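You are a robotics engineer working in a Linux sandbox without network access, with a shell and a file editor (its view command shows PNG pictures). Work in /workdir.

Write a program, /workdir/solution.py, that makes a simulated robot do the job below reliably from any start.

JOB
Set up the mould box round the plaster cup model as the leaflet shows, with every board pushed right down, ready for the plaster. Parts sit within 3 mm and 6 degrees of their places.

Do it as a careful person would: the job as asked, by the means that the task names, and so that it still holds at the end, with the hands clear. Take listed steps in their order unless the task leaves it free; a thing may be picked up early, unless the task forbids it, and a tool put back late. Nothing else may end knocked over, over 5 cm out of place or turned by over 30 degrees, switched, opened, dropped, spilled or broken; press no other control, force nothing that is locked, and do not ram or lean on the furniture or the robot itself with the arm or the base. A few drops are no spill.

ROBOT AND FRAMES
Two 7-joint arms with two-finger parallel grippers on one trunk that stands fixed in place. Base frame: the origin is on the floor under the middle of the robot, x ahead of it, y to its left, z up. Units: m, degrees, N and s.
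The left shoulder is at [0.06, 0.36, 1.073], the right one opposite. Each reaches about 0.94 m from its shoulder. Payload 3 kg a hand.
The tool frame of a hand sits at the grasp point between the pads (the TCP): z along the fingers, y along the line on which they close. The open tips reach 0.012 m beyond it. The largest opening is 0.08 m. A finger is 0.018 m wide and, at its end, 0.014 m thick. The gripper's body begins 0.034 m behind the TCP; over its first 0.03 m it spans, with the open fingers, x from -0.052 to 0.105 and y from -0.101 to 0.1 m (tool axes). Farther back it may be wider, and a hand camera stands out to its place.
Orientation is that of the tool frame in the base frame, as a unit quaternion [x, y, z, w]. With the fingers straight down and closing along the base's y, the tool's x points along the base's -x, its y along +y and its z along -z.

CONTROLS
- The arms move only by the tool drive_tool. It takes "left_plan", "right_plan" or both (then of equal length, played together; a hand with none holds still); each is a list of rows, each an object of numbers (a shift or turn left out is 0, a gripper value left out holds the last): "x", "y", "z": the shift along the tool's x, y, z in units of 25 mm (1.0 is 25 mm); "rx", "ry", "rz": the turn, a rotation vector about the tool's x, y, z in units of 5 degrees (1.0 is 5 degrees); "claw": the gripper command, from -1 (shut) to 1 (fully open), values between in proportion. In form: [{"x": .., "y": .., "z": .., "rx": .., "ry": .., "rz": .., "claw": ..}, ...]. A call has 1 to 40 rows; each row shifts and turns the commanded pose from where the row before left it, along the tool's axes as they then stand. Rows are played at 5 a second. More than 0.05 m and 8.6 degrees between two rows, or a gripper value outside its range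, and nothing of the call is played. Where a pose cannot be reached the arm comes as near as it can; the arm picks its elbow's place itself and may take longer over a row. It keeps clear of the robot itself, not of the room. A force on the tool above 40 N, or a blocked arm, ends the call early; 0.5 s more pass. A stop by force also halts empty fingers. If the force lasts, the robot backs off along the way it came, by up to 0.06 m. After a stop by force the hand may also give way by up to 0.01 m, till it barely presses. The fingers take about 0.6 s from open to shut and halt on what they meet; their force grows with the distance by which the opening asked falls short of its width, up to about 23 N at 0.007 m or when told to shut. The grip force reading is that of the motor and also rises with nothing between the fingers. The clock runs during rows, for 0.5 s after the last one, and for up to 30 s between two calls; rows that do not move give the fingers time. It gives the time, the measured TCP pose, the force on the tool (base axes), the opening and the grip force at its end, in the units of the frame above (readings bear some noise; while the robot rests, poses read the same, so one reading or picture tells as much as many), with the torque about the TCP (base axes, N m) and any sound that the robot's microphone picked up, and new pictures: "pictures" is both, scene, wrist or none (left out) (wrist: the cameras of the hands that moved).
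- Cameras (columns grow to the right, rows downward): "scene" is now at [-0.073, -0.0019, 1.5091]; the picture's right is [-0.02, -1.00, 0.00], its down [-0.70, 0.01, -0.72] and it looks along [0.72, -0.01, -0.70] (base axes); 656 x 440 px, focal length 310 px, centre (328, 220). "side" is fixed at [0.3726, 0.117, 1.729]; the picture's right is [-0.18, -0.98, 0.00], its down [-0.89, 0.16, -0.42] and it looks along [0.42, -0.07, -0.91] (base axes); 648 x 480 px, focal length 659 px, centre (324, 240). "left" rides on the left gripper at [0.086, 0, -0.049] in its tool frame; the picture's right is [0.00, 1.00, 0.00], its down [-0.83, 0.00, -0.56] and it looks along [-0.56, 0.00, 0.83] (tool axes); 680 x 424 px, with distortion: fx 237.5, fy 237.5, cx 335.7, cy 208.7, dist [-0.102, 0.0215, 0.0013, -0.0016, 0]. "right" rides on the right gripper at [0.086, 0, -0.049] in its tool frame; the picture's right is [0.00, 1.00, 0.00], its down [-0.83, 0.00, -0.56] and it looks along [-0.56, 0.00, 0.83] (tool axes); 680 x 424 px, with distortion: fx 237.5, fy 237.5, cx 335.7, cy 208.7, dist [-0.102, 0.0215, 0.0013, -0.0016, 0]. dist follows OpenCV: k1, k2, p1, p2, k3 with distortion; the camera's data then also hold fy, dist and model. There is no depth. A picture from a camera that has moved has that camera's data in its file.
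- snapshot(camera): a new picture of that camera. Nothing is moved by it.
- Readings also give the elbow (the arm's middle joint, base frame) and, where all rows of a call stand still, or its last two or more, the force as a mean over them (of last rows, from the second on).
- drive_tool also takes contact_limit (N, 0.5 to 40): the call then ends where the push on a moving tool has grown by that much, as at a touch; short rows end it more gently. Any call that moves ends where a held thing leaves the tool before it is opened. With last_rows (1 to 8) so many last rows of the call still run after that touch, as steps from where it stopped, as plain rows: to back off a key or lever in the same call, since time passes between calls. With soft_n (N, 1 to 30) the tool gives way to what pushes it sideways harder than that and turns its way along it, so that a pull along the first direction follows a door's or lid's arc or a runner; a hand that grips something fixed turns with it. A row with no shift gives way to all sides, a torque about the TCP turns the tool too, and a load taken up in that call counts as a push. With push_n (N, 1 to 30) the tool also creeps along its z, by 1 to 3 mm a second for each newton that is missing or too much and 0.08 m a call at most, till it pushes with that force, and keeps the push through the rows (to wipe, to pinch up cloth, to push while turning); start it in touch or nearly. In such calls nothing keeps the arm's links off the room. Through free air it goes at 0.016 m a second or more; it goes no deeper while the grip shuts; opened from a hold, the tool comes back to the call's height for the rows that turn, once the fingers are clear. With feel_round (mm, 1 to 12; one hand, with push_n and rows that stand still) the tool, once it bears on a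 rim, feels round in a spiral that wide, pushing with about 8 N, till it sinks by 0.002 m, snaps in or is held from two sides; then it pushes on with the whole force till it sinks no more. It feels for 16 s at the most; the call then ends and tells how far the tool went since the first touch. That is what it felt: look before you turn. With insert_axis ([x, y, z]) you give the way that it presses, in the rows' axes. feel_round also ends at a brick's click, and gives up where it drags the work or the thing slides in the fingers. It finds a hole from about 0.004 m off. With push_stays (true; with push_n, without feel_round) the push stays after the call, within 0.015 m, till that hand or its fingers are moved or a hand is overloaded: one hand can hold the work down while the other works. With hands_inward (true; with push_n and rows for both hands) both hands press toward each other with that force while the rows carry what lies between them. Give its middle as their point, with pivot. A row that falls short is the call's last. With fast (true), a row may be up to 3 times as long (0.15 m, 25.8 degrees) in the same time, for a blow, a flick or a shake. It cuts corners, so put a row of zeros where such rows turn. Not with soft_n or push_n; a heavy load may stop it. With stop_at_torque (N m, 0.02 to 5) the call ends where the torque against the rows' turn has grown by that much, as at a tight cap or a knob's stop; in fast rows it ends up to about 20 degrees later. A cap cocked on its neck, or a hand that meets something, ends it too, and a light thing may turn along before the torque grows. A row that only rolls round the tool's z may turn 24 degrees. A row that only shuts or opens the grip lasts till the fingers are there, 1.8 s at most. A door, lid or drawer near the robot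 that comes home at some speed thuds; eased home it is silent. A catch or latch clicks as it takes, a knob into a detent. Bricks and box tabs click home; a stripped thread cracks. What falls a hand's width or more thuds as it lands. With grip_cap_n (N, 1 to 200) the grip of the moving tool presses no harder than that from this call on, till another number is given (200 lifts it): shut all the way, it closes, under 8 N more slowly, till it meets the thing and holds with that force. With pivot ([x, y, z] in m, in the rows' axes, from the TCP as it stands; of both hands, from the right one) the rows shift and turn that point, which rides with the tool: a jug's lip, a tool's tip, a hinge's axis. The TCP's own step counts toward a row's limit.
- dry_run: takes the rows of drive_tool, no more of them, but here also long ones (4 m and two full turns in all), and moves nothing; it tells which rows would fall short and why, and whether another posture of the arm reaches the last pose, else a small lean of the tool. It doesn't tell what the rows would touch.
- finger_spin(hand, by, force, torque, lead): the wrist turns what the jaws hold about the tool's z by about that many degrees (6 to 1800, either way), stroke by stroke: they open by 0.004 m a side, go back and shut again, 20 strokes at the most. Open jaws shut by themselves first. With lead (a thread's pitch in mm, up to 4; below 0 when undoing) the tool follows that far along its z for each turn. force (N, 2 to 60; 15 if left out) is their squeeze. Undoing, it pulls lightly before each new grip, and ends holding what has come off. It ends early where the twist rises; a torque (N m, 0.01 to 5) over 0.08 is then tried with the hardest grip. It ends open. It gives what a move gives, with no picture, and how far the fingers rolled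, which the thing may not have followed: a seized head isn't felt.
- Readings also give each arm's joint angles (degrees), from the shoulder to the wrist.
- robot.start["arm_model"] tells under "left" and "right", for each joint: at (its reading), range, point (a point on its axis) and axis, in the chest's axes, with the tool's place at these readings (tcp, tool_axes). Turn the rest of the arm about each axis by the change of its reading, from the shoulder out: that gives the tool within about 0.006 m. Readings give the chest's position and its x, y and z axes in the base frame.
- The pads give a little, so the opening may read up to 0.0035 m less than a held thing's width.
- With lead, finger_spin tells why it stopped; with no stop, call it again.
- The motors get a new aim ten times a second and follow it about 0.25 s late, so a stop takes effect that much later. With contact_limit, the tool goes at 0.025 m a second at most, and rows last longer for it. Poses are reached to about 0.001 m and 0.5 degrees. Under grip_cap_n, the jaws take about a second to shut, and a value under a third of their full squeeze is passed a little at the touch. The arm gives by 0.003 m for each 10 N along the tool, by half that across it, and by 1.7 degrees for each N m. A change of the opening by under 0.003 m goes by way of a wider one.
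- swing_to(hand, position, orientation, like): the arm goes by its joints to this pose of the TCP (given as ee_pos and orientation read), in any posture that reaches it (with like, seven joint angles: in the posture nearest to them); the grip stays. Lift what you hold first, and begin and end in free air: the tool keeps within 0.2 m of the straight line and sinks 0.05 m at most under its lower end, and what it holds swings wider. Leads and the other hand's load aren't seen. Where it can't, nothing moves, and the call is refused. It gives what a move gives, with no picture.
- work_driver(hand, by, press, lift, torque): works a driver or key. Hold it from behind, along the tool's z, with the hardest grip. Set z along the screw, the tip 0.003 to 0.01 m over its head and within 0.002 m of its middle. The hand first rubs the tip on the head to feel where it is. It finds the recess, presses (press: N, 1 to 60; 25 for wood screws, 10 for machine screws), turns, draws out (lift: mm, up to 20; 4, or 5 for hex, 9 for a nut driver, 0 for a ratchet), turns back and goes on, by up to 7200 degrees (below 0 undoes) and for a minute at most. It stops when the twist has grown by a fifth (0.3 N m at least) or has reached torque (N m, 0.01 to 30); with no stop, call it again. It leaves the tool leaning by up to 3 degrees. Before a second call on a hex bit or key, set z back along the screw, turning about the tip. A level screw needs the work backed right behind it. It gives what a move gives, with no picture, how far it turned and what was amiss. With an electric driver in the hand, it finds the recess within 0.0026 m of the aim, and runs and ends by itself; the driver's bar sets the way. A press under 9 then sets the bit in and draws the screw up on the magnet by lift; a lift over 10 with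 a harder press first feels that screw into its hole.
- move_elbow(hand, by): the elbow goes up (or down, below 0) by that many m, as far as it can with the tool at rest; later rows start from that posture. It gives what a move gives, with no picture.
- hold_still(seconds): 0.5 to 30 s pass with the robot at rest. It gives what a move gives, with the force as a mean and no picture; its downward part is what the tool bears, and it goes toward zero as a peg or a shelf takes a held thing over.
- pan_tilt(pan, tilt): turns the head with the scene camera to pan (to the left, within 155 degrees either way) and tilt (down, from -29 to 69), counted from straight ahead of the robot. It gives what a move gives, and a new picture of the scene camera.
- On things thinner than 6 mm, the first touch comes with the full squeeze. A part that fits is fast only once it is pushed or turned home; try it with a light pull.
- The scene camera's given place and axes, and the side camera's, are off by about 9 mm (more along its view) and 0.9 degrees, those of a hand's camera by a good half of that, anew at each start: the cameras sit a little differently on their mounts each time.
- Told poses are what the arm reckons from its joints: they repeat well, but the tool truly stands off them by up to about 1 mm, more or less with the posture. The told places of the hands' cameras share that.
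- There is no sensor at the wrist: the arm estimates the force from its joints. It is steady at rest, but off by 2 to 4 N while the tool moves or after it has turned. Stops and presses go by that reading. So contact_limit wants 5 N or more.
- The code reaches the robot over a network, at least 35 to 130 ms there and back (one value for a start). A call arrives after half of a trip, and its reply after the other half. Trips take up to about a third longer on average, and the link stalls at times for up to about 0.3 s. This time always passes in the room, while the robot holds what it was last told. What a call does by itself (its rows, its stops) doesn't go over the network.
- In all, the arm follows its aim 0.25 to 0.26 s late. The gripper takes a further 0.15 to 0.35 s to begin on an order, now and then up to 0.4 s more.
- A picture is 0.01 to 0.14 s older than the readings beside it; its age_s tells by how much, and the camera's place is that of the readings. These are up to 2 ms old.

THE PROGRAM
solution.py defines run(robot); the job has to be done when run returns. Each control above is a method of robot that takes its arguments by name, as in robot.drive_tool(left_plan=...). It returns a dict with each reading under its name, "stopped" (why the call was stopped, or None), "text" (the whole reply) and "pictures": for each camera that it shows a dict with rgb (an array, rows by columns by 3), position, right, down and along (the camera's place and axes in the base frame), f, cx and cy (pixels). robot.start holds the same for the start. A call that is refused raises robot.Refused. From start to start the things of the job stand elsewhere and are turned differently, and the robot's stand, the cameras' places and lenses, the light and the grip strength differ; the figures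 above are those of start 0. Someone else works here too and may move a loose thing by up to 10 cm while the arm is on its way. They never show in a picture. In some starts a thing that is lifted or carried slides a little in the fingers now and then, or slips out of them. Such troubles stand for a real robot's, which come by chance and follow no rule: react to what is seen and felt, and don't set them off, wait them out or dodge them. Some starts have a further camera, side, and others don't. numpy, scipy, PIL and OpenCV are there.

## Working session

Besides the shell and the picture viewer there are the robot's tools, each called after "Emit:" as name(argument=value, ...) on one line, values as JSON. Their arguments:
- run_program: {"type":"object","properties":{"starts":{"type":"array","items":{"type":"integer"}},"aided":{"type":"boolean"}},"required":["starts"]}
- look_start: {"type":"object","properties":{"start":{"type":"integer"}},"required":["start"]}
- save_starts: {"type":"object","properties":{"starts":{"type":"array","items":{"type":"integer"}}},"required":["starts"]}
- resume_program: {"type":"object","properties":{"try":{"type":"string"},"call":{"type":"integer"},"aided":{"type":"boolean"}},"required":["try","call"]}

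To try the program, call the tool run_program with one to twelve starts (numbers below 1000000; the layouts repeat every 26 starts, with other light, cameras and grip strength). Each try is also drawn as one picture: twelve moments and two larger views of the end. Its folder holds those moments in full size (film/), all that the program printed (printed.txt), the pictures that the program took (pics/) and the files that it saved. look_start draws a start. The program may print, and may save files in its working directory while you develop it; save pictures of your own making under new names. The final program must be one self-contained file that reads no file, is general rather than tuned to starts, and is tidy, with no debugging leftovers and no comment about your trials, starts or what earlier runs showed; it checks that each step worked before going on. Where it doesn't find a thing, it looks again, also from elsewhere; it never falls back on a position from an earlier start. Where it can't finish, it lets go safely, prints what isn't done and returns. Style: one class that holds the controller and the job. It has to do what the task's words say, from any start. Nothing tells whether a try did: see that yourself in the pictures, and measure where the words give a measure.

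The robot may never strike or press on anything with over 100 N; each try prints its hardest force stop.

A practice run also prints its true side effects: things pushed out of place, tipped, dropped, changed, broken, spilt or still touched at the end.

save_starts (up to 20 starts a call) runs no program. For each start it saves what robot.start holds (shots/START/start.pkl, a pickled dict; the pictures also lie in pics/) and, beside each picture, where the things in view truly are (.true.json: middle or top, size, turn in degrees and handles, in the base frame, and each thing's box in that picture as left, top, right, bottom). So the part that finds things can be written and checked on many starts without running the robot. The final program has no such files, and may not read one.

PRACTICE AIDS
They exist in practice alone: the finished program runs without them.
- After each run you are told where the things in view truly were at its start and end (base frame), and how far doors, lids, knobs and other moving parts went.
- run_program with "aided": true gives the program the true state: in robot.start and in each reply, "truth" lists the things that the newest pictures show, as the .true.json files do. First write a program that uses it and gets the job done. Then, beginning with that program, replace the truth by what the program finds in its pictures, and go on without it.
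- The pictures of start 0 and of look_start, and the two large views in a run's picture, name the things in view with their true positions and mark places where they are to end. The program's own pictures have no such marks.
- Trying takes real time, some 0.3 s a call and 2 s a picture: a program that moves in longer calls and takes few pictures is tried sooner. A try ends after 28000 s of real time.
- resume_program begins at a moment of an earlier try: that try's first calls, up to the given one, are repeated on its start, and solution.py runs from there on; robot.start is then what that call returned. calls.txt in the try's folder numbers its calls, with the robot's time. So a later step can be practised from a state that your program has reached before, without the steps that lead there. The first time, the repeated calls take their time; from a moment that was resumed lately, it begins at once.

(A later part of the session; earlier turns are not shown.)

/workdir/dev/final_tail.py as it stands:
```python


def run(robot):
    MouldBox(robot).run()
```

View /tmp/m.png

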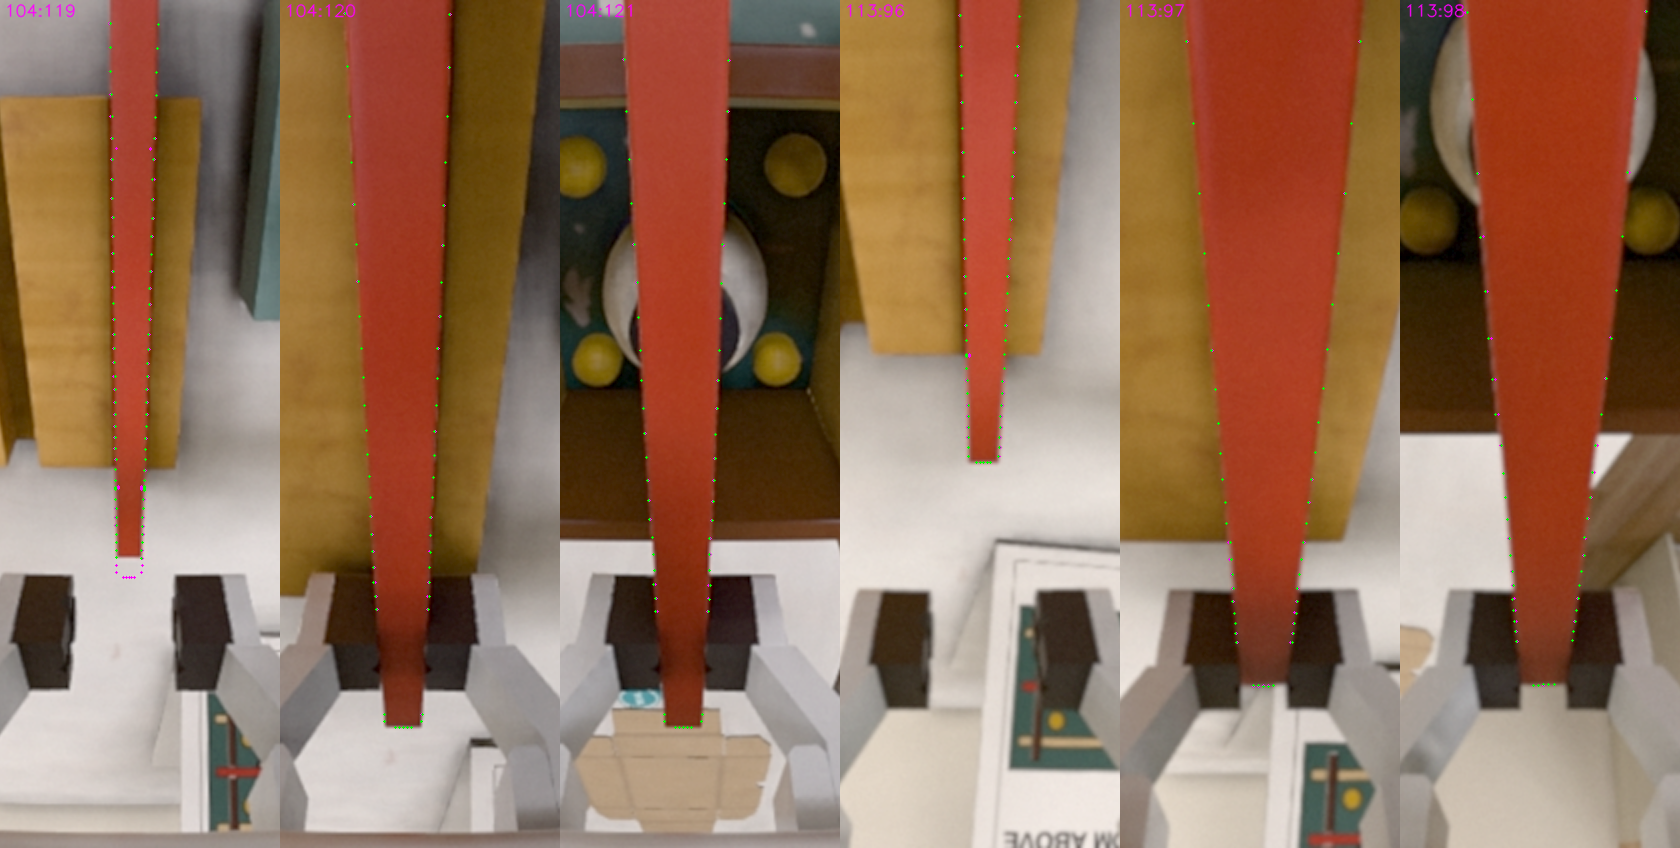

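```bash
cd /workdir && cat build.sh && wc -l src/*.py dev/tail.py dev/final_tail.py && cat src/a_head.py src/b_motion.py
```

```text
#!/bin/bash
# usage: build.sh [tail]   (default: the final tail)
cd /workdir
cat src/*.py > /tmp/prog.py
cat /tmp/prog.py ${1:-dev/final_tail.py} > solution.py
python -m py_compile solution.py && wc -l solution.py
  336 src/a_head.py
  131 src/b_motion.py
  256 src/c_vision.py
  206 src/d_find.py
  135 src/e_plan.py
  316 src/f_job.py
   42 dev/tail.py
    4 dev/final_tail.py
 1426 total
"""Set up the mould box round the plaster cup model, in the leaflet's order.

Lengths are in metres and angles in degrees. A pose is a 4 x 4 matrix in the base frame.
A part's own frame has its origin in the middle of its underside, with z up.
"""
from collections import Counter
from functools import cache, partial
from itertools import combinations, product
from types import SimpleNamespace as Record

import cv2
import numpy as np
from scipy.ndimage import distance_transform_edt, gaussian_filter, map_coordinates
from scipy.optimize import least_squares
from scipy.spatial.transform import Rotation

TABLE = 0.74
PLATE_HALF, PLATE_THICK = 0.09, 0.024
PLATE_TOP = TABLE + PLATE_THICK
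GROOVE_AT, GROOVE_WIDTH, GROOVE_HALF, GROOVE_DEPTH = 0.0595, 0.0097, 0.0803, 0.005
PIN_AT, PIN_HEIGHT = 0.0375, 0.008
SPINDLE_RADIUS, SPINDLE_HEIGHT = 0.006, 0.034
BOARD_HALF, BOARD_THICK, BEVEL = 0.08, 0.009, 0.0007
RACK_HALF, RACK_FLOOR, RACK_HEIGHT, RACK_PITCH = 0.055, 0.006, 0.022, 0.037
LEAFLET_HEIGHT = 0.27

# Round parts: (radius, height) of their outline from the bottom up.
ROUND = {
    'key': [(0.0093, 0.0), (0.0093, 0.009), (0.0084, 0.0118), (0.0066, 0.0140), (0.0036, 0.0156), (0.001, 0.016)],
    'collar': [(0.0293, 0.0), (0.0293, 0.0112), (0.0285, 0.012)],
    'cup': [(0.027, 0.0), (0.0268, 0.012), (0.0255, 0.024), (0.0225, 0.036), (0.0175, 0.045)],
    'ring': [(0.0148, 0.0), (0.0148, 0.0092), (0.014, 0.010)],
}
CUP_PIN = [(0.004, 0.045), (0.004, 0.051), (0.003, 0.052)]
# Boards: height, and their cuts as (place along the board, depth); a depth below 0 is cut from below.
BOARD = {
    'pale': (0.085, [(-GROOVE_AT, 0.0425), (GROOVE_AT, 0.0425)]),
    'dark': (0.085, [(-GROOVE_AT, -0.0425), (0.0, 0.008), (GROOVE_AT, -0.0425)]),
    'bar': (0.034, [(-GROOVE_AT, -0.004), (GROOVE_AT, -0.004)]),
}
# The leaflet's steps: the part, its place on the plate (x toward the leaflet), its turn there,
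# and how far it slides down into that place.
STEPS = [('key', (x * PIN_AT, y * PIN_AT, PLATE_THICK), 0.0, PIN_HEIGHT) for x, y in product((1, -1), (-1, 1))] \
    + [('collar', (0.0, 0.0, PLATE_THICK), 0.0, SPINDLE_HEIGHT),
       ('cup', (0.0, 0.0, PLATE_THICK + 0.012), 0.0, SPINDLE_HEIGHT - 0.012),
       ('ring', (0.0, 0.0, PLATE_THICK + 0.057), 0.0, 0.007)] \
    + [('pale', (x * GROOVE_AT, 0.0, PLATE_THICK - GROOVE_DEPTH), 90.0, GROOVE_DEPTH) for x in (1, -1)] \
    + [('dark', (0.0, y * GROOVE_AT, PLATE_THICK - GROOVE_DEPTH), 0.0, 0.085) for y in (1, -1)] \
    + [('bar', (0.0, 0.0, PLATE_THICK - GROOVE_DEPTH + 0.073), 90.0, 0.012)]
# How a thing is held: its width, and the height of the fingertips above its underside.
HOLD = {'key': (0.0186, 0.002), 'collar': (0.0586, 0.002), 'cup': (0.054, 0.008), 'ring': (0.0296, 0.002),
        'pale': (BOARD_THICK, 0.067), 'dark': (BOARD_THICK, 0.067), 'bar': (BOARD_THICK, 0.0195),
        'spindle': (2 * SPINDLE_RADIUS, 0.019), 'cup top': (0.049, 0.029)}
GRIP_ALONG = {'pale': (0.0, -0.018, 0.018, -0.036, 0.036), 'dark': (-0.018, 0.018, -0.036, 0.036),
              'bar': (0.0, -0.018, 0.018, -0.036, 0.036, -0.054, 0.054, -0.07, 0.07)}

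# How well a pixel matches a material. Its red and its blue are logarithms of their ratio to its green,
# and its light is its brightest channel, all counted from the colour of the table.
MATERIALS = {
    'table': lambda red, blue, light: ramp(light, 0.35, 0.5) * band(red, -0.1, 0.13, 0.05) * band(blue, -0.18, 0.14, 0.06),
    'plate': lambda red, blue, light: ramp(red, -0.08, -0.18) * band(blue, -0.3, 0.17, 0.1),
    'key': lambda red, blue, light: ramp(blue, -0.3, -0.6) * ramp(red + 0.3 * blue, 0.12, 0.04) * ramp(light, 0.3, 0.45),
    'brass': lambda red, blue, light: ramp(blue, -0.15, -0.4) * ramp(red + 0.3 * blue, 0.14, 0.06) * ramp(light, 0.3, 0.45),
    'collar': lambda red, blue, light: ramp(blue, 0.15, 0.3) * ramp(red, -0.05, -0.15),
    'cup': lambda red, blue, light: ramp(light, 0.35, 0.5) * band(red, -0.09, 0.15, 0.06) * band(blue, -0.33, 0.17, 0.1),
    'ring': lambda red, blue, light: ramp(light, 0.7, 0.4) * band(red, -0.14, 0.2 + ramp(light, 0.26, 0.0), 0.07)
    * band(blue, -0.21 - 3.0 * ramp(light, 0.26, 0.0), 0.25, 0.1),
    'black': lambda red, blue, light: MATERIALS['ring'](red, blue, 0.5 * light) * ramp(light, 0.65, 0.12),
    'pale': lambda red, blue, light: band(red, 0.045, 0.37, 0.06) * ramp(blue, -0.06, -0.13) * ramp(light - red, 0.0, 0.2),
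    'dark': lambda red, blue, light: band(red, 0.16, 0.78, 0.15) * ramp(light, 0.8, 0.62) * ramp(blue + 2.6 * red, -0.15, 0.05),
    'pale top': lambda red, blue, light: band(red, 0.04, 0.22, 0.06) * band(blue, -0.5, -0.08, 0.07) * ramp(light, 0.7, 0.9),
    'dark top': lambda red, blue, light: band(red, 0.26, 0.6, 0.14) * band(light, 0.33, 0.68, 0.12) * ramp(blue, -0.9, -0.7),
    'bar': lambda red, blue, light: ramp(red, 0.6, 0.8) * ramp(light, 0.15, 0.28),
}

HANDS = ('left', 'right')
WRIST_BACK, WRIST_OFFSET, ARM_LENGTH = 0.207, 0.088, 0.719
TURN_MIDDLE, TURN_RANGE = {'left': -45.0, 'right': 45.0}, 150.0
OPEN, TIP = 0.08, 0.012
HIGH, HOVER, EASY_REACH = 1.05, 0.06, 0.778
OVER_ALL = PLATE_TOP + 0.095
# Where to try next, in a part's own x and y, when it has come down on a rim.
HOPS = 0.0013 * np.array([(0, 0), (0, 0), (1, 0), (-1, 0), (0, 1), (0, -1), (1, 1), (-1, -1), (1, -1), (-1, 1),
                          (2, 0), (-2, 0), (0, 2), (0, -2)])


class Stuck(Exception):
    """The job can't go on."""


def pose(place=(0.0, 0.0, 0.0), yaw=0.0, pitch=0.0):
    """A frame at this place, turned about the vertical and then about its own y."""
    cy, sy, cp, sp = np.cos(np.radians(yaw)), np.sin(np.radians(yaw)), np.cos(np.radians(pitch)), np.sin(np.radians(pitch))
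    return np.array([[cy * cp, -sy, cy * sp, place[0]], [sy * cp, cy, sy * sp, place[1]],
                     [-sp, 0.0, cp, place[2]], [0.0, 0.0, 0.0, 1.0]])


def hand_pose(place, yaw=0.0, tilt=0.0):
    """Fingers down, the camera looking toward yaw; a tilt above 0 leans the fingertips that way."""
    return pose(place, yaw, 180.0 - tilt)


def rigid(place, matrix):
    out = np.eye(4)
    out[:3, :3], out[:3, 3] = matrix, place
    return out


def nudge(step):
    """The frame for a shift (first three numbers) and a rotation vector (last three)."""
    return rigid(step[:3], Rotation.from_rotvec(step[3:]).as_matrix())


def inverse(frame):
    return rigid(-frame[:3, :3].T @ frame[:3, 3], frame[:3, :3].T)


def apply(frame, points):
    return np.asarray(points) @ frame[:3, :3].T + frame[:3, 3]


def shifted(frame, shift):
    return rigid(frame[:3, 3] + shift, frame[:3, :3])


def raised(frame, height):
    return shifted(frame, (0.0, 0.0, height))


def gap(first, second):
    """The level distance between two frames."""
    return np.linalg.norm(first[:2, 3] - second[:2, 3])


def yaw_of(frame):
    return np.degrees(np.arctan2(-frame[0, 1], frame[1, 1]))


def wrap(angle, period=360.0):
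    return (angle + period / 2) % period - period / 2


def heading(angle):
    return np.array([np.cos(np.radians(angle)), np.sin(np.radians(angle)), 0.0])


def unit(vectors):
    return vectors / np.maximum(np.linalg.norm(vectors, axis=-1, keepdims=True), 1e-12)


def ramp(value, zero, one):
    return np.clip((value - zero) / (one - zero), 0.0, 1.0)


def band(value, low, high, soft):
    return ramp(value, low - soft / 2, low + soft / 2) * ramp(value, high + soft / 2, high - soft / 2)


def corners(low, high):
    return np.array(list(product(*zip(low, high))))


def finger_boxes(opening):
    """Both fingers as boxes (low corner, high corner) in the tool frame."""
    half = opening / 2
    steps = [(0.0092, 0.0, 0.0145, -0.008, 0.012), (0.0095, 0.006, 0.020, -0.018, -0.008),
             (0.0105, 0.003, 0.027, -0.036, -0.018)]
    boxes = []
    for wide, inner, outer, top, tip in steps:
        boxes.append(((-wide, half + inner, top), (wide, half + outer, tip)))
        boxes.append(((-wide, -half - outer, top), (wide, -half - inner, tip)))
    return boxes


def body_boxes():
    """The gripper's body, its camera and the wrist as boxes in the tool frame."""
    return [((-0.022, -0.102, -0.06), (0.022, 0.102, -0.034)), ((-0.033, -0.104, -0.13), (0.033, 0.104, -0.06)),
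            ((-0.054, -0.02, -0.10), (-0.02, 0.02, -0.04)), ((0.072, -0.018, -0.09), (0.113, 0.018, -0.055)),
            ((0.083, -0.018, -0.06), (0.10, 0.018, -0.043)), ((0.03, -0.01, -0.10), (0.08, 0.01, -0.062)),
            ((-0.06, -0.09, -0.28), (0.06, 0.09, -0.11))]


def part_boxes(kind):
    """A part as boxes in its own frame."""
    if kind == 'plate':
        return [((-PLATE_HALF, -PLATE_HALF, 0.0), (PLATE_HALF, PLATE_HALF, PLATE_THICK))]
    if kind == 'spindle':
        return [((-SPINDLE_RADIUS, -SPINDLE_RADIUS, 0.0), (SPINDLE_RADIUS, SPINDLE_RADIUS, SPINDLE_HEIGHT))]
    if kind in ROUND:
        rings = ROUND[kind] + (CUP_PIN if kind == 'cup' else [])
        return [((-r, -r, z0), (r, r, z1)) for (r, z0), (_, z1) in zip(rings, rings[1:]) if z1 > z0]
    height, cuts = BOARD[kind]
    spans, start = [], -BOARD_HALF
    for at, depth in cuts:
        spans.append((start, at - GROOVE_WIDTH / 2, 0.0, height))
        start = at + GROOVE_WIDTH / 2
        spans.append((at - GROOVE_WIDTH / 2, start, max(0.0, -depth), height - max(0.0, depth)))
    spans.append((start, BOARD_HALF, 0.0, height))
    return [((x0, -BOARD_THICK / 2, z0), (x1, BOARD_THICK / 2, z1)) for x0, x1, z0, z1 in spans]


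def box_skin(low, high, cell=0.004):
    """Points all over a box's faces."""
    axes = [np.linspace(a, b, int((b - a) / cell) + 2) for a, b in zip(low, high)]
    points = np.stack(np.meshgrid(*axes), -1).reshape(-1, 3)
    return points[((points == low) | (points == high)).any(1)]


@cache
def part_skin(kind):
    """Points all over a part, in its own frame."""
    if kind == 'plate':
        return np.vstack([box_skin((-PLATE_HALF, -PLATE_HALF, PLATE_THICK / 2), (PLATE_HALF, PLATE_HALF, PLATE_THICK), 0.006)]
                         + [round_skin([(0.003, PIN_HEIGHT)], 6) + (x, y, PLATE_THICK) for x, y in product((-PIN_AT, PIN_AT), repeat=2)])
    if kind == 'spindle':
        return round_skin([(SPINDLE_RADIUS, z) for z in np.linspace(0.0, SPINDLE_HEIGHT, 8)], 12)
    if kind in BOARD:
        return box_skin((-BOARD_HALF, -BOARD_THICK / 2, 0.0), (BOARD_HALF, BOARD_THICK / 2, BOARD[kind][0]), 0.006)
    radii, heights = np.transpose(ROUND[kind] + (CUP_PIN if kind == 'cup' else []))
    return round_skin([(np.interp(z, heights, radii), z) for z in np.linspace(0.0, heights[-1], int(heights[-1] / 0.003) + 2)], 32)


def distance(points, boxes):
    """The least distance from the points to the boxes; below 0 where a point is inside one."""
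    if not len(points):
        return np.inf
    low, high = np.array(boxes).transpose(1, 0, 2)[:, :, None]
    beyond = np.maximum(low - points, points - high)
    return float((np.linalg.norm(np.maximum(beyond, 0.0), axis=-1) + np.minimum(beyond.max(-1), 0.0)).min())


def grip_pose(kind, tilt, along=0.0):
    """The hand's pose in the frame of the thing that it holds, with the pads' lowest part on the thing."""
    frame = hand_pose((0.0, 0.0, 0.0), 0.0, tilt)
    touch, corner = apply(frame, [(0.005 * np.clip(tilt / 30.0, -1, 1), 0.0, TIP), (0.009 * np.sign(tilt), 0.0, TIP)])
    return shifted(frame, (along - touch[0], 0.0, HOLD[kind][1] - corner[2]))


def hidden(eye, points, solids, margin):
    """Which points lie behind one of the solids, each a frame with its boxes."""
    out = np.zeros(len(points), bool)
    for frame, boxes in solids:
        back = inverse(frame)
        start = apply(back, eye)
        way = apply(back, points) - start
        way[np.abs(way) < 1e-9] = 1e-9
        for low, high in boxes:
            a, b = (np.array(low) - margin - start) / way, (np.array(high) + margin - start) / way
            enter, leave = np.minimum(a, b).max(1), np.maximum(a, b).min(1)
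            out |= (enter < leave) & (enter < 1.0) & (leave > 0.0)
    return out


def plate_edges(eye):
    """Points on the edges of the plate's top, their direction, and the side that looks brighter."""
    rows = []
    beside = np.r_[np.linspace(-0.05, 0.05, 26), -0.077, -0.073, -0.069, 0.069, 0.073, 0.077]
    for quarter in range(4):
        turn = pose((0.0, 0.0, PLATE_THICK), 90.0 * quarter)
        edge = [(GROOVE_AT + side * GROOVE_WIDTH / 2, y, side) for side in (-1, 1) for y in beside]
        edge += [(GROOVE_HALF, side * GROOVE_AT + y, 1) for side in (-1, 1) for y in (-0.002, 0.0, 0.002)]
        if eye @ turn[:3, 0] < PLATE_HALF:
            edge += [(PLATE_HALF, y, 1) for y in np.linspace(-0.085, 0.085, 30)]
        edge = np.array(edge)
        rows.append((apply(turn, edge * (1, 1, 0)), np.tile(turn[:3, 1], (len(edge), 1)), edge[:, 2:] * turn[:3, 0]))
    return [np.vstack(column) for column in zip(*rows)]


def round_skin(rings, count=90):
    angle = np.linspace(0, 2 * np.pi, count, endpoint=False)
    return np.vstack([np.c_[r * np.cos(angle), r * np.sin(angle), np.full(count, z)] for r, z in rings])


def round_edges(rings, eye, count=48):
    """Points on the outline of a round body as seen from the eye, their direction, and the way out."""
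    skin = round_skin(rings)
    along = unit(skin.mean(0) - eye)
    across = unit(np.cross(along, (0.31, 0.53, 0.79)))
    flat = (skin - eye) @ np.c_[across, np.cross(along, across)] / ((skin - eye) @ along)[:, None]
    order = cv2.convexHull((flat * 1000).astype(np.float32), returnPoints=False)[:, 0]
    order = np.r_[order, order[0]]
    run = np.r_[0, np.cumsum(np.linalg.norm(np.diff(flat[order], axis=0), axis=1))]
    at = (np.arange(count) + 0.5) / count * run[-1]
    points = np.stack([np.interp(at, run, skin[order, axis]) for axis in range(3)], 1)
    tangents = unit(np.diff(skin[order], axis=0))[np.searchsorted(run, at) - 1]
    return points, tangents, points - skin.mean(0)


def board_edges(kind, eye):
    """Points on the outline of a board as seen from the eye, their direction, and the way out."""
    height, cuts = BOARD[kind]
    x, y, z = np.eye(3)
    half = GROOVE_WIDTH / 2
    rims = [(side * BOARD_HALF * x, side * BOARD_HALF * x + height * z, side * x) for side in (-1, 1)]
    knees = []
    for level, up in ((height, 1), (0.0, -1)):
        mine = [(at, abs(depth)) for at, depth in cuts if depth * up > 0]
        stops = [-BOARD_HALF] + [at + side * half for at, _ in mine for side in (-1, 1)] + [BOARD_HALF]
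        for a, b in zip(stops[::2], stops[1::2]):
            rims.append((a * x + level * z, b * x + level * z, up * z))
            knees += [(a * x + level * z, -x, up * z), (b * x + level * z, x, up * z)]
        for (at, depth), side in product(mine, (-1, 1)):
            mouth = (at + side * half) * x + level * z
            rims.append((mouth, mouth - up * depth * z, -side * x))
    edges = [(a + side * BOARD_THICK / 2 * y, b + side * BOARD_THICK / 2 * y, face, side * y)
             for a, b, face in rims for side in (-1, 1)]
    edges += [(knee - BOARD_THICK / 2 * y, knee + BOARD_THICK / 2 * y, first, second) for knee, first, second in knees]
    rows = []
    for a, b, first, second in edges:
        if ((eye - a) @ first > 0) == ((eye - a) @ second > 0):
            continue
        length = np.linalg.norm(b - a)
        count = max(5, int(length / 0.004))
        spare = min(0.0025, length / 3)
        points = a + np.linspace(spare, length - spare, count)[:, None] * unit(b - a)
        out = unit(np.cross(b - a, points - eye))
        out *= np.sign(out @ (first + second))[:, None]
        inset = np.where((out @ first > out @ second)[:, None], second, first)
        rows.append((points - BEVEL * inset, np.tile(unit(b - a), (count, 1)), out))
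    points, tangents, outward = (np.vstack(column) for column in zip(*rows))
    shown = ~hidden(eye, points + 0.0012 * outward, [(np.eye(4), part_boxes(kind))], -0.0003)
    return points[shown], tangents[shown], outward[shown]


def shape_of(kind, screens, offset=np.eye(4)):
    """What to look for of a thing: its edges, the material inside them, and the solids that may hide them."""
    if kind == 'plate':
        edges, material = plate_edges, None
    elif kind == 'cup':
        edges, material = partial(round_edges, CUP_PIN), 'brass'
    elif kind == 'cup body':
        edges, material = partial(round_edges, ROUND['cup']), 'cup'
    else:
        edges, material = partial(board_edges, kind) if kind in BOARD else partial(round_edges, ROUND[kind]), kind
    return Record(edges=edges, material=material, screens=screens, offset=offset)


class MouldBox:
    """The controller of the two arms, and the job."""

    def __init__(self, robot):
        self.robot = robot
        self.reading = dict(robot.start)
        chest = rigid(robot.start['chest position'], np.array(robot.start['chest axes']).T)
        self.shoulder = {hand: apply(chest, robot.start['arm_model'][hand]['point'][1]) for hand in HANDS}
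        self.aim = {hand: self.tool(hand) for hand in HANDS}
        self.told_mount = {hand: inverse(self.tool(hand)) @ self.told_camera(robot.start['pictures'][hand])
                           for hand in HANDS}
        self.mount = dict(self.told_mount)
        self.white = {}
        self.plate = None
        self.leaflet = None
        self.clutter = np.zeros((0, 3))
        self.loose = []
        self.refused = []
        self.active = None
        self.load = None
        self.cramped = set()
        self.steps = [Record(kind=kind, seat=pose(place, yaw), depth=depth, done=False) for kind, place, yaw, depth in STEPS]

    # ------------------------------------------------------------------ moving

    def call(self, control, **arguments):
        reply = getattr(self.robot, control)(**arguments)
        self.reading.update(reply)
        return reply

    def tool(self, hand):
        """The measured pose of a hand."""
        return rigid(self.reading[hand + '_ee_pos'], Rotation.from_quat(self.reading[hand + '_orientation']).as_matrix())

    def opening(self, hand):
        return self.reading[hand + '_opening']

    def force(self, hand):
        return np.array(self.reading[hand + '_ft_force'])

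    def azimuth(self, hand, place):
        return np.degrees(np.arctan2(place[1] - self.shoulder[hand][1], place[0] - self.shoulder[hand][0]))

    def wrist_turn(self, hand, frame):
        """The hand's yaw counted from the way the arm points, on the side to which the wrist can turn."""
        return wrap(yaw_of(frame) - self.azimuth(hand, frame[:3, 3]) - TURN_MIDDLE[hand]) + TURN_MIDDLE[hand]

    def slack(self, hand, frame):
        """How far the arm is from being stretched at this pose."""
        way = frame[:3, 3] - WRIST_BACK * frame[:3, 2] - self.shoulder[hand]
        along = way @ frame[:3, 2]
        return ARM_LENGTH - np.hypot(along, np.sqrt(max(way @ way - along ** 2, 0.0)) - WRIST_OFFSET)

    def between(self, hand, start, goal, step=0.04, turn=8.0):
        """The poses of a straight move, which turns the way round that the wrist allows."""
        yaws = [self.wrist_turn(hand, end) + self.azimuth(hand, end[:3, 3]) for end in (start, goal)]
        leans = [pose(yaw=-yaw)[:3, :3] @ end[:3, :3] for yaw, end in zip(yaws, (start, goal))]
        lean = Rotation.from_matrix(leans[0].T @ leans[1]).as_rotvec()
        shift = goal[:3, 3] - start[:3, 3]
        angle = abs(yaws[1] - yaws[0]) + np.degrees(np.linalg.norm(lean))
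        count = int(np.ceil(max(np.linalg.norm(shift) / step, angle / turn, 1.0)))
        return [pose(start[:3, 3] + t * shift, yaws[0] + t * (yaws[1] - yaws[0]))
                @ rigid((0, 0, 0), leans[0] @ Rotation.from_rotvec(t * lean).as_matrix())
                for t in np.arange(1, count + 1) / count]

    @staticmethod
    def rows(start, path):
        out = []
        for here, there in zip([start] + path, path):
            step = inverse(here) @ there
            turn = Rotation.from_matrix(step[:3, :3]).as_rotvec(degrees=True)
            out.append(dict(zip(('x', 'y', 'z', 'rx', 'ry', 'rz'), map(float, np.r_[step[:3, 3] / 0.025, turn / 5.0]))))
        return out

    def move(self, hand, *goals, step=0.04, turn=8.0, rest=1, opening=None, **options):
        """Go through these poses. Returns why the move was stopped, or None."""
        path = []
        for goal in goals:
            path += self.between(hand, path[-1] if path else self.aim[hand], goal, step, turn)
        path += [goals[-1]] * rest
        rows = self.rows(self.aim[hand], path)
        if opening is not None:
            rows[0]['claw'] = float(np.clip(2 * opening / OPEN - 1, -1, 1))
        for first in range(0, len(rows), 40):
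            stopped = self.call('drive_tool', **{hand + '_plan': rows[first:first + 40]}, **options)['stopped']
            if stopped:
                self.aim[hand] = self.tool(hand)
                return stopped
        self.aim[hand] = goals[-1]
        return None

    def miss(self, hand, goal):
        """What the hand lacks to be at the goal: shift, and turn in degrees, in base axes."""
        tool = self.tool(hand)
        return goal[:3, 3] - tool[:3, 3], Rotation.from_matrix(goal[:3, :3] @ tool[:3, :3].T).as_rotvec(degrees=True)

    def settle(self, hand, goal, near=0.0006, square=0.35, tries=4):
        """In free air, take out what is left of the error, on those axes where it is over a step's half."""
        for _ in range(tries):
            shift, turn = self.miss(hand, goal)
            shift, turn = shift * (np.abs(shift) > near), turn * (np.abs(turn) > square)
            if not (shift.any() or turn.any()):
                break
            self.aim[hand] = rigid(goal[:3, 3] - shift, Rotation.from_rotvec(-turn, degrees=True).as_matrix() @ goal[:3, :3])
            self.move(hand, goal)

    def go(self, hand, *goals, **options):
        """A move through free air. Returns whether the hand has arrived."""
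        if self.move(hand, *goals, **options):
            return False
        self.settle(hand, goals[-1], near=0.002, square=1.0, tries=2)
        shift, turn = self.miss(hand, goals[-1])
        return np.linalg.norm(shift) < 0.005 and np.linalg.norm(turn) < 2.5

    def set_fingers(self, hand, opening):
        self.call('drive_tool', **{hand + '_plan': [{'claw': float(np.clip(2 * opening / OPEN - 1, -1, 1))}]})

    def within_reach(self, hand, frame, spare=0.025):
        """This pose, drawn in toward the shoulder as far as is needed."""
        while self.slack(hand, frame) < spare:
            frame = shifted(frame, -0.005 * heading(self.azimuth(hand, frame[:3, 3])))
        return frame

    def park(self, hand):
        """Take a hand up and back to its own side."""
        side = np.sign(self.shoulder[hand][1])
        home = hand_pose(np.r_[self.shoulder[hand][:2] + (0.36, 0.02 * side), HIGH + 0.02])
        here = self.aim[hand]
        if np.linalg.norm(here[:3, 3] - home[:3, 3]) > 0.01:
            self.go(hand, self.within_reach(hand, raised(here, max(0.0, HIGH - here[2, 3])), 0.005), home, step=0.048)
```

```bash
cd /workdir && cat src/c_vision.py
```

```text
    # ------------------------------------------------------------------ cameras

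    @staticmethod
    def told_camera(picture):
        axes = Rotation.from_matrix(np.c_[picture['right'], picture['down'], picture['along']]).as_matrix()
        return rigid(picture['position'], axes)

    def make_view(self, camera, picture):
        view = Record(camera=camera, rgb=picture['rgb'], told=self.told_camera(picture),
                      focal=np.array([picture['f'], picture.get('fy', picture['f'])]),
                      centre=np.array([picture['cx'], picture['cy']]),
                      dist=np.array(picture.get('dist', np.zeros(5)), float), tool=None, colours={})
        if camera in HANDS:
            view.tool, view.opening = self.tool(camera), self.opening(camera)
        return view

    def look(self, camera):
        return self.make_view(camera, self.call('snapshot', camera=camera)['pictures'][camera])

    def camera_pose(self, view):
        return view.told if view.tool is None else view.tool @ self.mount[view.camera]

    def eye(self, view):
        return self.camera_pose(view)[:3, 3]

    def project(self, view, points, camera=None):
        """Pixels of base-frame points; what is behind or far beside the camera lands outside the picture."""
        local = apply(inverse(self.camera_pose(view) if camera is None else camera), points)
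        depth = np.maximum(local[..., 2], 1e-6)
        x, y = np.clip(local[..., 0] / depth, -3, 3), np.clip(local[..., 1] / depth, -3, 3)
        k1, k2, p1, p2, k3 = view.dist
        r2 = x * x + y * y
        gain = 1 + r2 * (k1 + r2 * (k2 + r2 * k3))
        bent = np.stack([x * gain + 2 * p1 * x * y + p2 * (r2 + 2 * x * x),
                         y * gain + p1 * (r2 + 2 * y * y) + 2 * p2 * x * y], -1)
        return bent * view.focal + view.centre

    def rays(self, view, pixels):
        """Unit directions in the base frame through these pixels."""
        lens = np.array([[view.focal[0], 0, view.centre[0]], [0, view.focal[1], view.centre[1]], [0, 0, 1]])
        flat = cv2.undistortPointsIter(np.array(pixels, float).reshape(-1, 1, 2), lens, view.dist, None, None,
                                       (cv2.TERM_CRITERIA_COUNT, 30, 0))[:, 0]
        return unit(np.c_[flat, np.ones(len(flat))]) @ self.camera_pose(view)[:3, :3].T

    def clear_pixels(self, view, bodies=()):
        """1 where the picture shows the room, 0 on the hand's own fingers and on these clouds of points."""
        mask = np.ones(view.rgb.shape[:2], np.float32)
        if view.tool is not None:
            bodies = [*bodies] + [apply(view.tool, corners(np.array(low) - 0.003, np.array(high) + 0.003))
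                                  for low, high in finger_boxes(view.opening)]
        for body in bodies:
            ahead = apply(inverse(self.camera_pose(view)), body)
            body = body[np.hypot(*ahead[:, :2].T) < 2.6 * ahead[:, 2]]
            if len(body):
                cv2.fillConvexPoly(mask, cv2.convexHull(self.project(view, body).round().astype(np.int32)), 0.0)
        return mask

    @staticmethod
    def grid(middle, half, cell, height):
        """Points of a level square, as rows along y and columns along x."""
        steps = np.arange(-round(half / cell), round(half / cell) + 1) * cell
        x, y = np.meshgrid(middle[0] + steps, middle[1] + steps)
        return np.stack([x, y, np.full_like(x, height)], -1)

    def sample(self, view, points, *images):
        """The images' values where these gridded points appear; 0 outside the picture."""
        pixels = self.project(view, points).astype(np.float32)
        return [cv2.remap(image, pixels[..., 0], pixels[..., 1], cv2.INTER_LINEAR) for image in images]

    def measure_white(self, view, middle):
        """The table's colour in this camera, against which the others are judged."""
        pixels, = self.sample(view, self.grid(middle, 0.2, 0.005, TABLE), view.rgb.astype(np.float32))
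        pixels = pixels[pixels.sum(-1) > 0]
        bright = pixels[pixels.min(1) > 0.75 * np.percentile(pixels.min(1), 90)]
        return np.median(bright, axis=0)

    def colour(self, view, name):
        """How much each pixel looks like the named material, from 0 to 1."""
        if name not in view.colours:
            rgb = cv2.GaussianBlur(view.rgb.astype(np.float32), (0, 0), 0.7) / self.white[view.camera].astype(np.float32)
            red, green, blue = np.moveaxis(np.log(rgb + 0.04), -1, 0)
            view.colours[name] = MATERIALS[name](red - green, blue - green, rgb.max(-1)).astype(np.float32)
        return view.colours[name]

    # ------------------------------------------------------------------ fitting models to pictures

    def find_edges(self, view, edges, solids, reach, material):
        """Look across each model edge for the picture's edge: (which were found, their pixels, their normals).

        With a material, the edge is the one at which that material ends; without, one that gets brighter.
        """
        points, tangents, outward = edges
        pixels = self.project(view, points)
        along = unit(self.project(view, points + 1e-4 * tangents) - pixels)
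        normal = np.c_[along[:, 1], -along[:, 0]]
        normal *= np.sign(((self.project(view, points + 1e-4 * unit(outward)) - pixels) * normal).sum(1))[:, None]
        steps = np.arange(-reach - 2.0, reach + 2.01, 0.5)
        spots = pixels[:, None, None] + steps[:, None, None] * normal[:, None, None] \
            + np.array([-1.0, 0.0, 1.0])[:, None] * along[:, None, None]

        def across(image):
            return map_coordinates(image, (spots[..., 1], spots[..., 0]), order=1, mode='nearest').mean(2)

        smooth = cv2.GaussianBlur(view.rgb.astype(np.float32), (0, 0), 0.8)
        profile = np.stack([across(smooth[..., channel]) for channel in range(3)], -1)
        slope = (profile[:, 2:] - profile[:, :-2]) / (profile.mean((1, 2))[:, None, None] + 20.0)
        slope = gaussian_filter(slope, (0, 1.0, 0), mode='nearest')[:, 3:-3]
        if material is None:
            strength = slope.mean(-1)
            score = np.sqrt(np.maximum(strength, 0.0))
        else:
            strength = np.linalg.norm(slope, axis=-1) / np.sqrt(3)
            match = across(self.colour(view, material))
            score = np.sqrt(strength) * (0.4 + 0.6 * match[:, :-8]) * (1.0 - 0.6 * match[:, 8:])
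        steps = steps[4:-4]
        peak = (strength[:, 1:-1] >= strength[:, 2:]) & (strength[:, 1:-1] > strength[:, :-2])
        score = score[:, 1:-1] * peak * (1.0 - 0.5 * (steps[1:-1] / reach) ** 2)
        each, best = np.arange(len(points)), score.argmax(1) + 1
        before, top, after = (strength[each, best + side] for side in (-1, 0, 1))
        offset = steps[best] + 0.25 * (before - after) / np.minimum(before - 2 * top + after, -1e-9)
        size = np.array(view.rgb.shape[1::-1])
        fingers = [(view.tool, finger_boxes(view.opening))]
        seen = ((pixels > 4) & (pixels < size - 5)).all(1) & ~hidden(self.eye(view), points, fingers + solids, 0.001)
        return seen, seen & (score.max(1) > 0.05) & (top > 0.012), pixels + offset[:, None] * normal, normal

    def fit(self, views, place, shapes, spread, reaches, mounts=None):
        """Fit a model to the pictures.

        place(numbers) is the model's pose, and mounts(numbers) the camera's pose on the hand if that is sought too.
        spread tells how far the numbers may be from 0. Returns them, and the share of the edges in view that fit.
        """
        spread = np.array(spread)
        numbers = np.zeros(len(spread))
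        for reach in reaches:
            found, in_view = [], 0
            for view, shape in product(views, shapes):
                frame = place(numbers) @ shape.offset
                points, tangents, outward = shape.edges(apply(inverse(frame), self.eye(view)))
                edges = apply(frame, points), tangents @ frame[:3, :3].T, outward @ frame[:3, :3].T
                seen, good, pixels, normal = self.find_edges(view, edges, shape.screens, reach, shape.material)
                found.append((view, apply(shape.offset, points[good]), pixels[good], normal[good]))
                in_view += seen.sum()

            def errors(scaled):
                frame = place(scaled * spread)
                mount = mounts and mounts(scaled * spread)
                return np.concatenate([
                    ((self.project(view, apply(frame, points), None if mount is None else view.tool @ mount) - pixels)
                     * normal).sum(1) for view, points, pixels, normal in found])

            scale = max(0.5, reach / 5)

            def softened(scaled):
                error = errors(scaled) / scale
                return np.r_[np.sign(error) * np.sqrt(np.log1p(error ** 2)), scaled]

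            numbers = least_squares(softened, numbers / spread, max_nfev=25).x * spread
            if mounts:
                self.mount[views[0].camera] = mounts(numbers)
        close = int((np.abs(errors(numbers / spread)) < 1.0).sum())
        return Record(numbers=numbers, frame=place(numbers), count=close, share=close / max(in_view, 1))

    # ------------------------------------------------------------------ the plate

    def spot_plate(self, view):
        """Where a green square of the plate's size lies on the table in a far view, or None."""
        cell, middle = 0.006, np.array([0.65, 0.0, TABLE])
        points = self.grid(middle, 0.7, cell, PLATE_TOP)
        self.white[view.camera] = np.median(view.rgb[view.rgb.min(-1) > np.percentile(view.rgb.min(-1), 80)], axis=0)
        green, = self.sample(view, points, self.colour(view, 'plate'))
        best = (0.35, None)
        for yaw in range(0, 90, 10):
            far = np.abs(apply(pose(yaw=-yaw), self.grid((0, 0), 0.18, cell, 0.0))).max(-1)
            inside, around = far < PLATE_HALF, (far > PLATE_HALF + 0.015) & (far < PLATE_HALF + 0.045)
            score = cv2.filter2D(green, -1, (inside / inside.sum() - around / around.sum()).astype(np.float32))
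            if score.max() > best[0]:
                best = (score.max(), pose(points.reshape(-1, 3)[score.argmax()] - (0, 0, PLATE_THICK), yaw))
        return best[1]

    def search_plate(self, view, guess, span, yaws, lifts=(0.0,)):
        """The pose near the guess at which the plate's edges best meet those of the picture."""
        cell = 0.001
        green = self.colour(view, 'plate')
        shade = np.log(cv2.GaussianBlur(view.rgb[..., 1].astype(np.float32), (0, 0), 0.7) + 15.0)
        near_green = cv2.dilate(cv2.GaussianBlur(green, (0, 0), 1.0), np.ones((5, 5))) * self.clear_pixels(view)
        points, _, outward = plate_edges(apply(inverse(guess), self.eye(view)))
        seen = ~hidden(self.eye(view), apply(guess, points), self.solids(), 0.001)
        best = (-np.inf, guess)
        for lift in lifts:
            level = self.grid(guess[:3, 3], span + 0.13, cell, guess[2, 3] + PLATE_THICK + lift)
            flat, weight = self.sample(view, level, shade, near_green)
            slopes = np.gradient(cv2.GaussianBlur(flat, (0, 0), 1.0))[::-1]
            damp = cv2.erode(weight, np.ones((2, 2))) / (np.hypot(*slopes) + 0.04)
            slopes = [cv2.GaussianBlur(slope * damp, (0, 0), 1.0) for slope in slopes]
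            for yaw in yaws:
                turn = pose(yaw=yaw_of(guess) + yaw)
                column, row = (apply(turn, points[seen])[:, :2] / cell + 130).round().astype(int).T
                score = 0.0
                for slope, lean in zip(slopes, apply(turn, outward[seen]).T):
                    kernel = np.zeros((261, 261), np.float32)
                    np.add.at(kernel, (row, column), lean)
                    score = score + cv2.matchTemplate(slope, kernel, cv2.TM_CCORR)
                if score.max() > best[0]:
                    row, column = np.unravel_index(score.argmax(), score.shape)
                    best = (score.max(), shifted(turn, level[row + 130, column + 130] - (0, 0, PLATE_THICK)))
        return best[1]

    def fit_plate(self, view, guess, held=()):
        """Fit the plate together with the boards that stand in it."""
        self.plate = guess
        shapes = [shape_of('plate', self.solids() + list(held))]
        shapes += [shape_of(step.kind, self.solids(step) + list(held) + [(guess, part_boxes('plate'))], step.seat)
                   for step in self.steps if step.done and step.kind in BOARD]
        return self.fit([view], lambda n: shifted(guess, n[:3]) @ pose(yaw=n[3]), shapes, (0.01, 0.01, 0.0003, 3.0), (4, 2.5, 2))

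    def follow_plate(self, view, held=()):
        """Bring the plate's pose up to date from one picture. Returns whether it was seen."""
        before = self.plate
        for span, yaws in ((0.0, ()), (0.02, np.arange(-6, 6.1, 2)), (0.13, np.arange(-45, 45, 3))):
            self.plate = before
            fit = self.fit_plate(view, self.search_plate(view, before, span, yaws) if span else before, held)
            if fit.share > 0.62 and fit.count > 50:
                self.plate = fit.frame
                return True
        self.plate = before
        return False

    def calibrate(self, views):
        """Find how a hand's camera truly sits, from its views of the plate. Returns whether they all agree."""
        hand = views[0].camera
        told, start = self.told_mount[hand], self.plate
        self.mount[hand] = told
        shapes, sightings = [shape_of('plate', self.solids())], []
        for view in views:
            rough = self.search_plate(view, start, 0.03, np.arange(-3, 3.1, 1.5), np.arange(-0.015, 0.016, 0.005))
            fit = self.fit([view], lambda n: rough @ nudge(n), shapes, (0.01, 0.01, 0.01, 0.02, 0.02, 0.05), (5, 3, 2))
            if fit.share < 0.5 or fit.count < 80:
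                return False
            sightings.append((view, inverse(view.tool @ told) @ fit.frame))
        marks = corners((-0.07, -0.07, PLATE_THICK), (0.07, 0.07, PLATE_THICK))

        def plate(n):
            return shifted(pose((*start[:2, 3], TABLE), yaw_of(start) + n[3]), n[:3])

        def errors(n):
            gaps = [apply(view.tool @ told @ nudge(n[4:]) @ seen, marks) - apply(plate(n), marks) for view, seen in sightings]
            return np.r_[np.ravel(gaps) / 0.001, n[2] / 0.0005, n[4:] / 0.01]

        first = least_squares(errors, np.zeros(10), loss='soft_l1', x_scale=0.01).x
        self.mount[hand] = told @ nudge(first[4:])
        fit = self.fit(views, lambda n: plate(np.r_[first[:2] + n[:2], n[2], first[3] + n[3]]),
                       shapes, (0.01, 0.01, 0.0001, 3.0) + (0.01,) * 6, (4, 2.5, 2),
                       mounts=lambda n: told @ nudge(first[4:] + n[4:]))
        self.plate = fit.frame
        return fit.share > 0.7 and all(gap(self.fit_plate(view, fit.frame).frame, fit.frame) < 0.001 for view in views)
```

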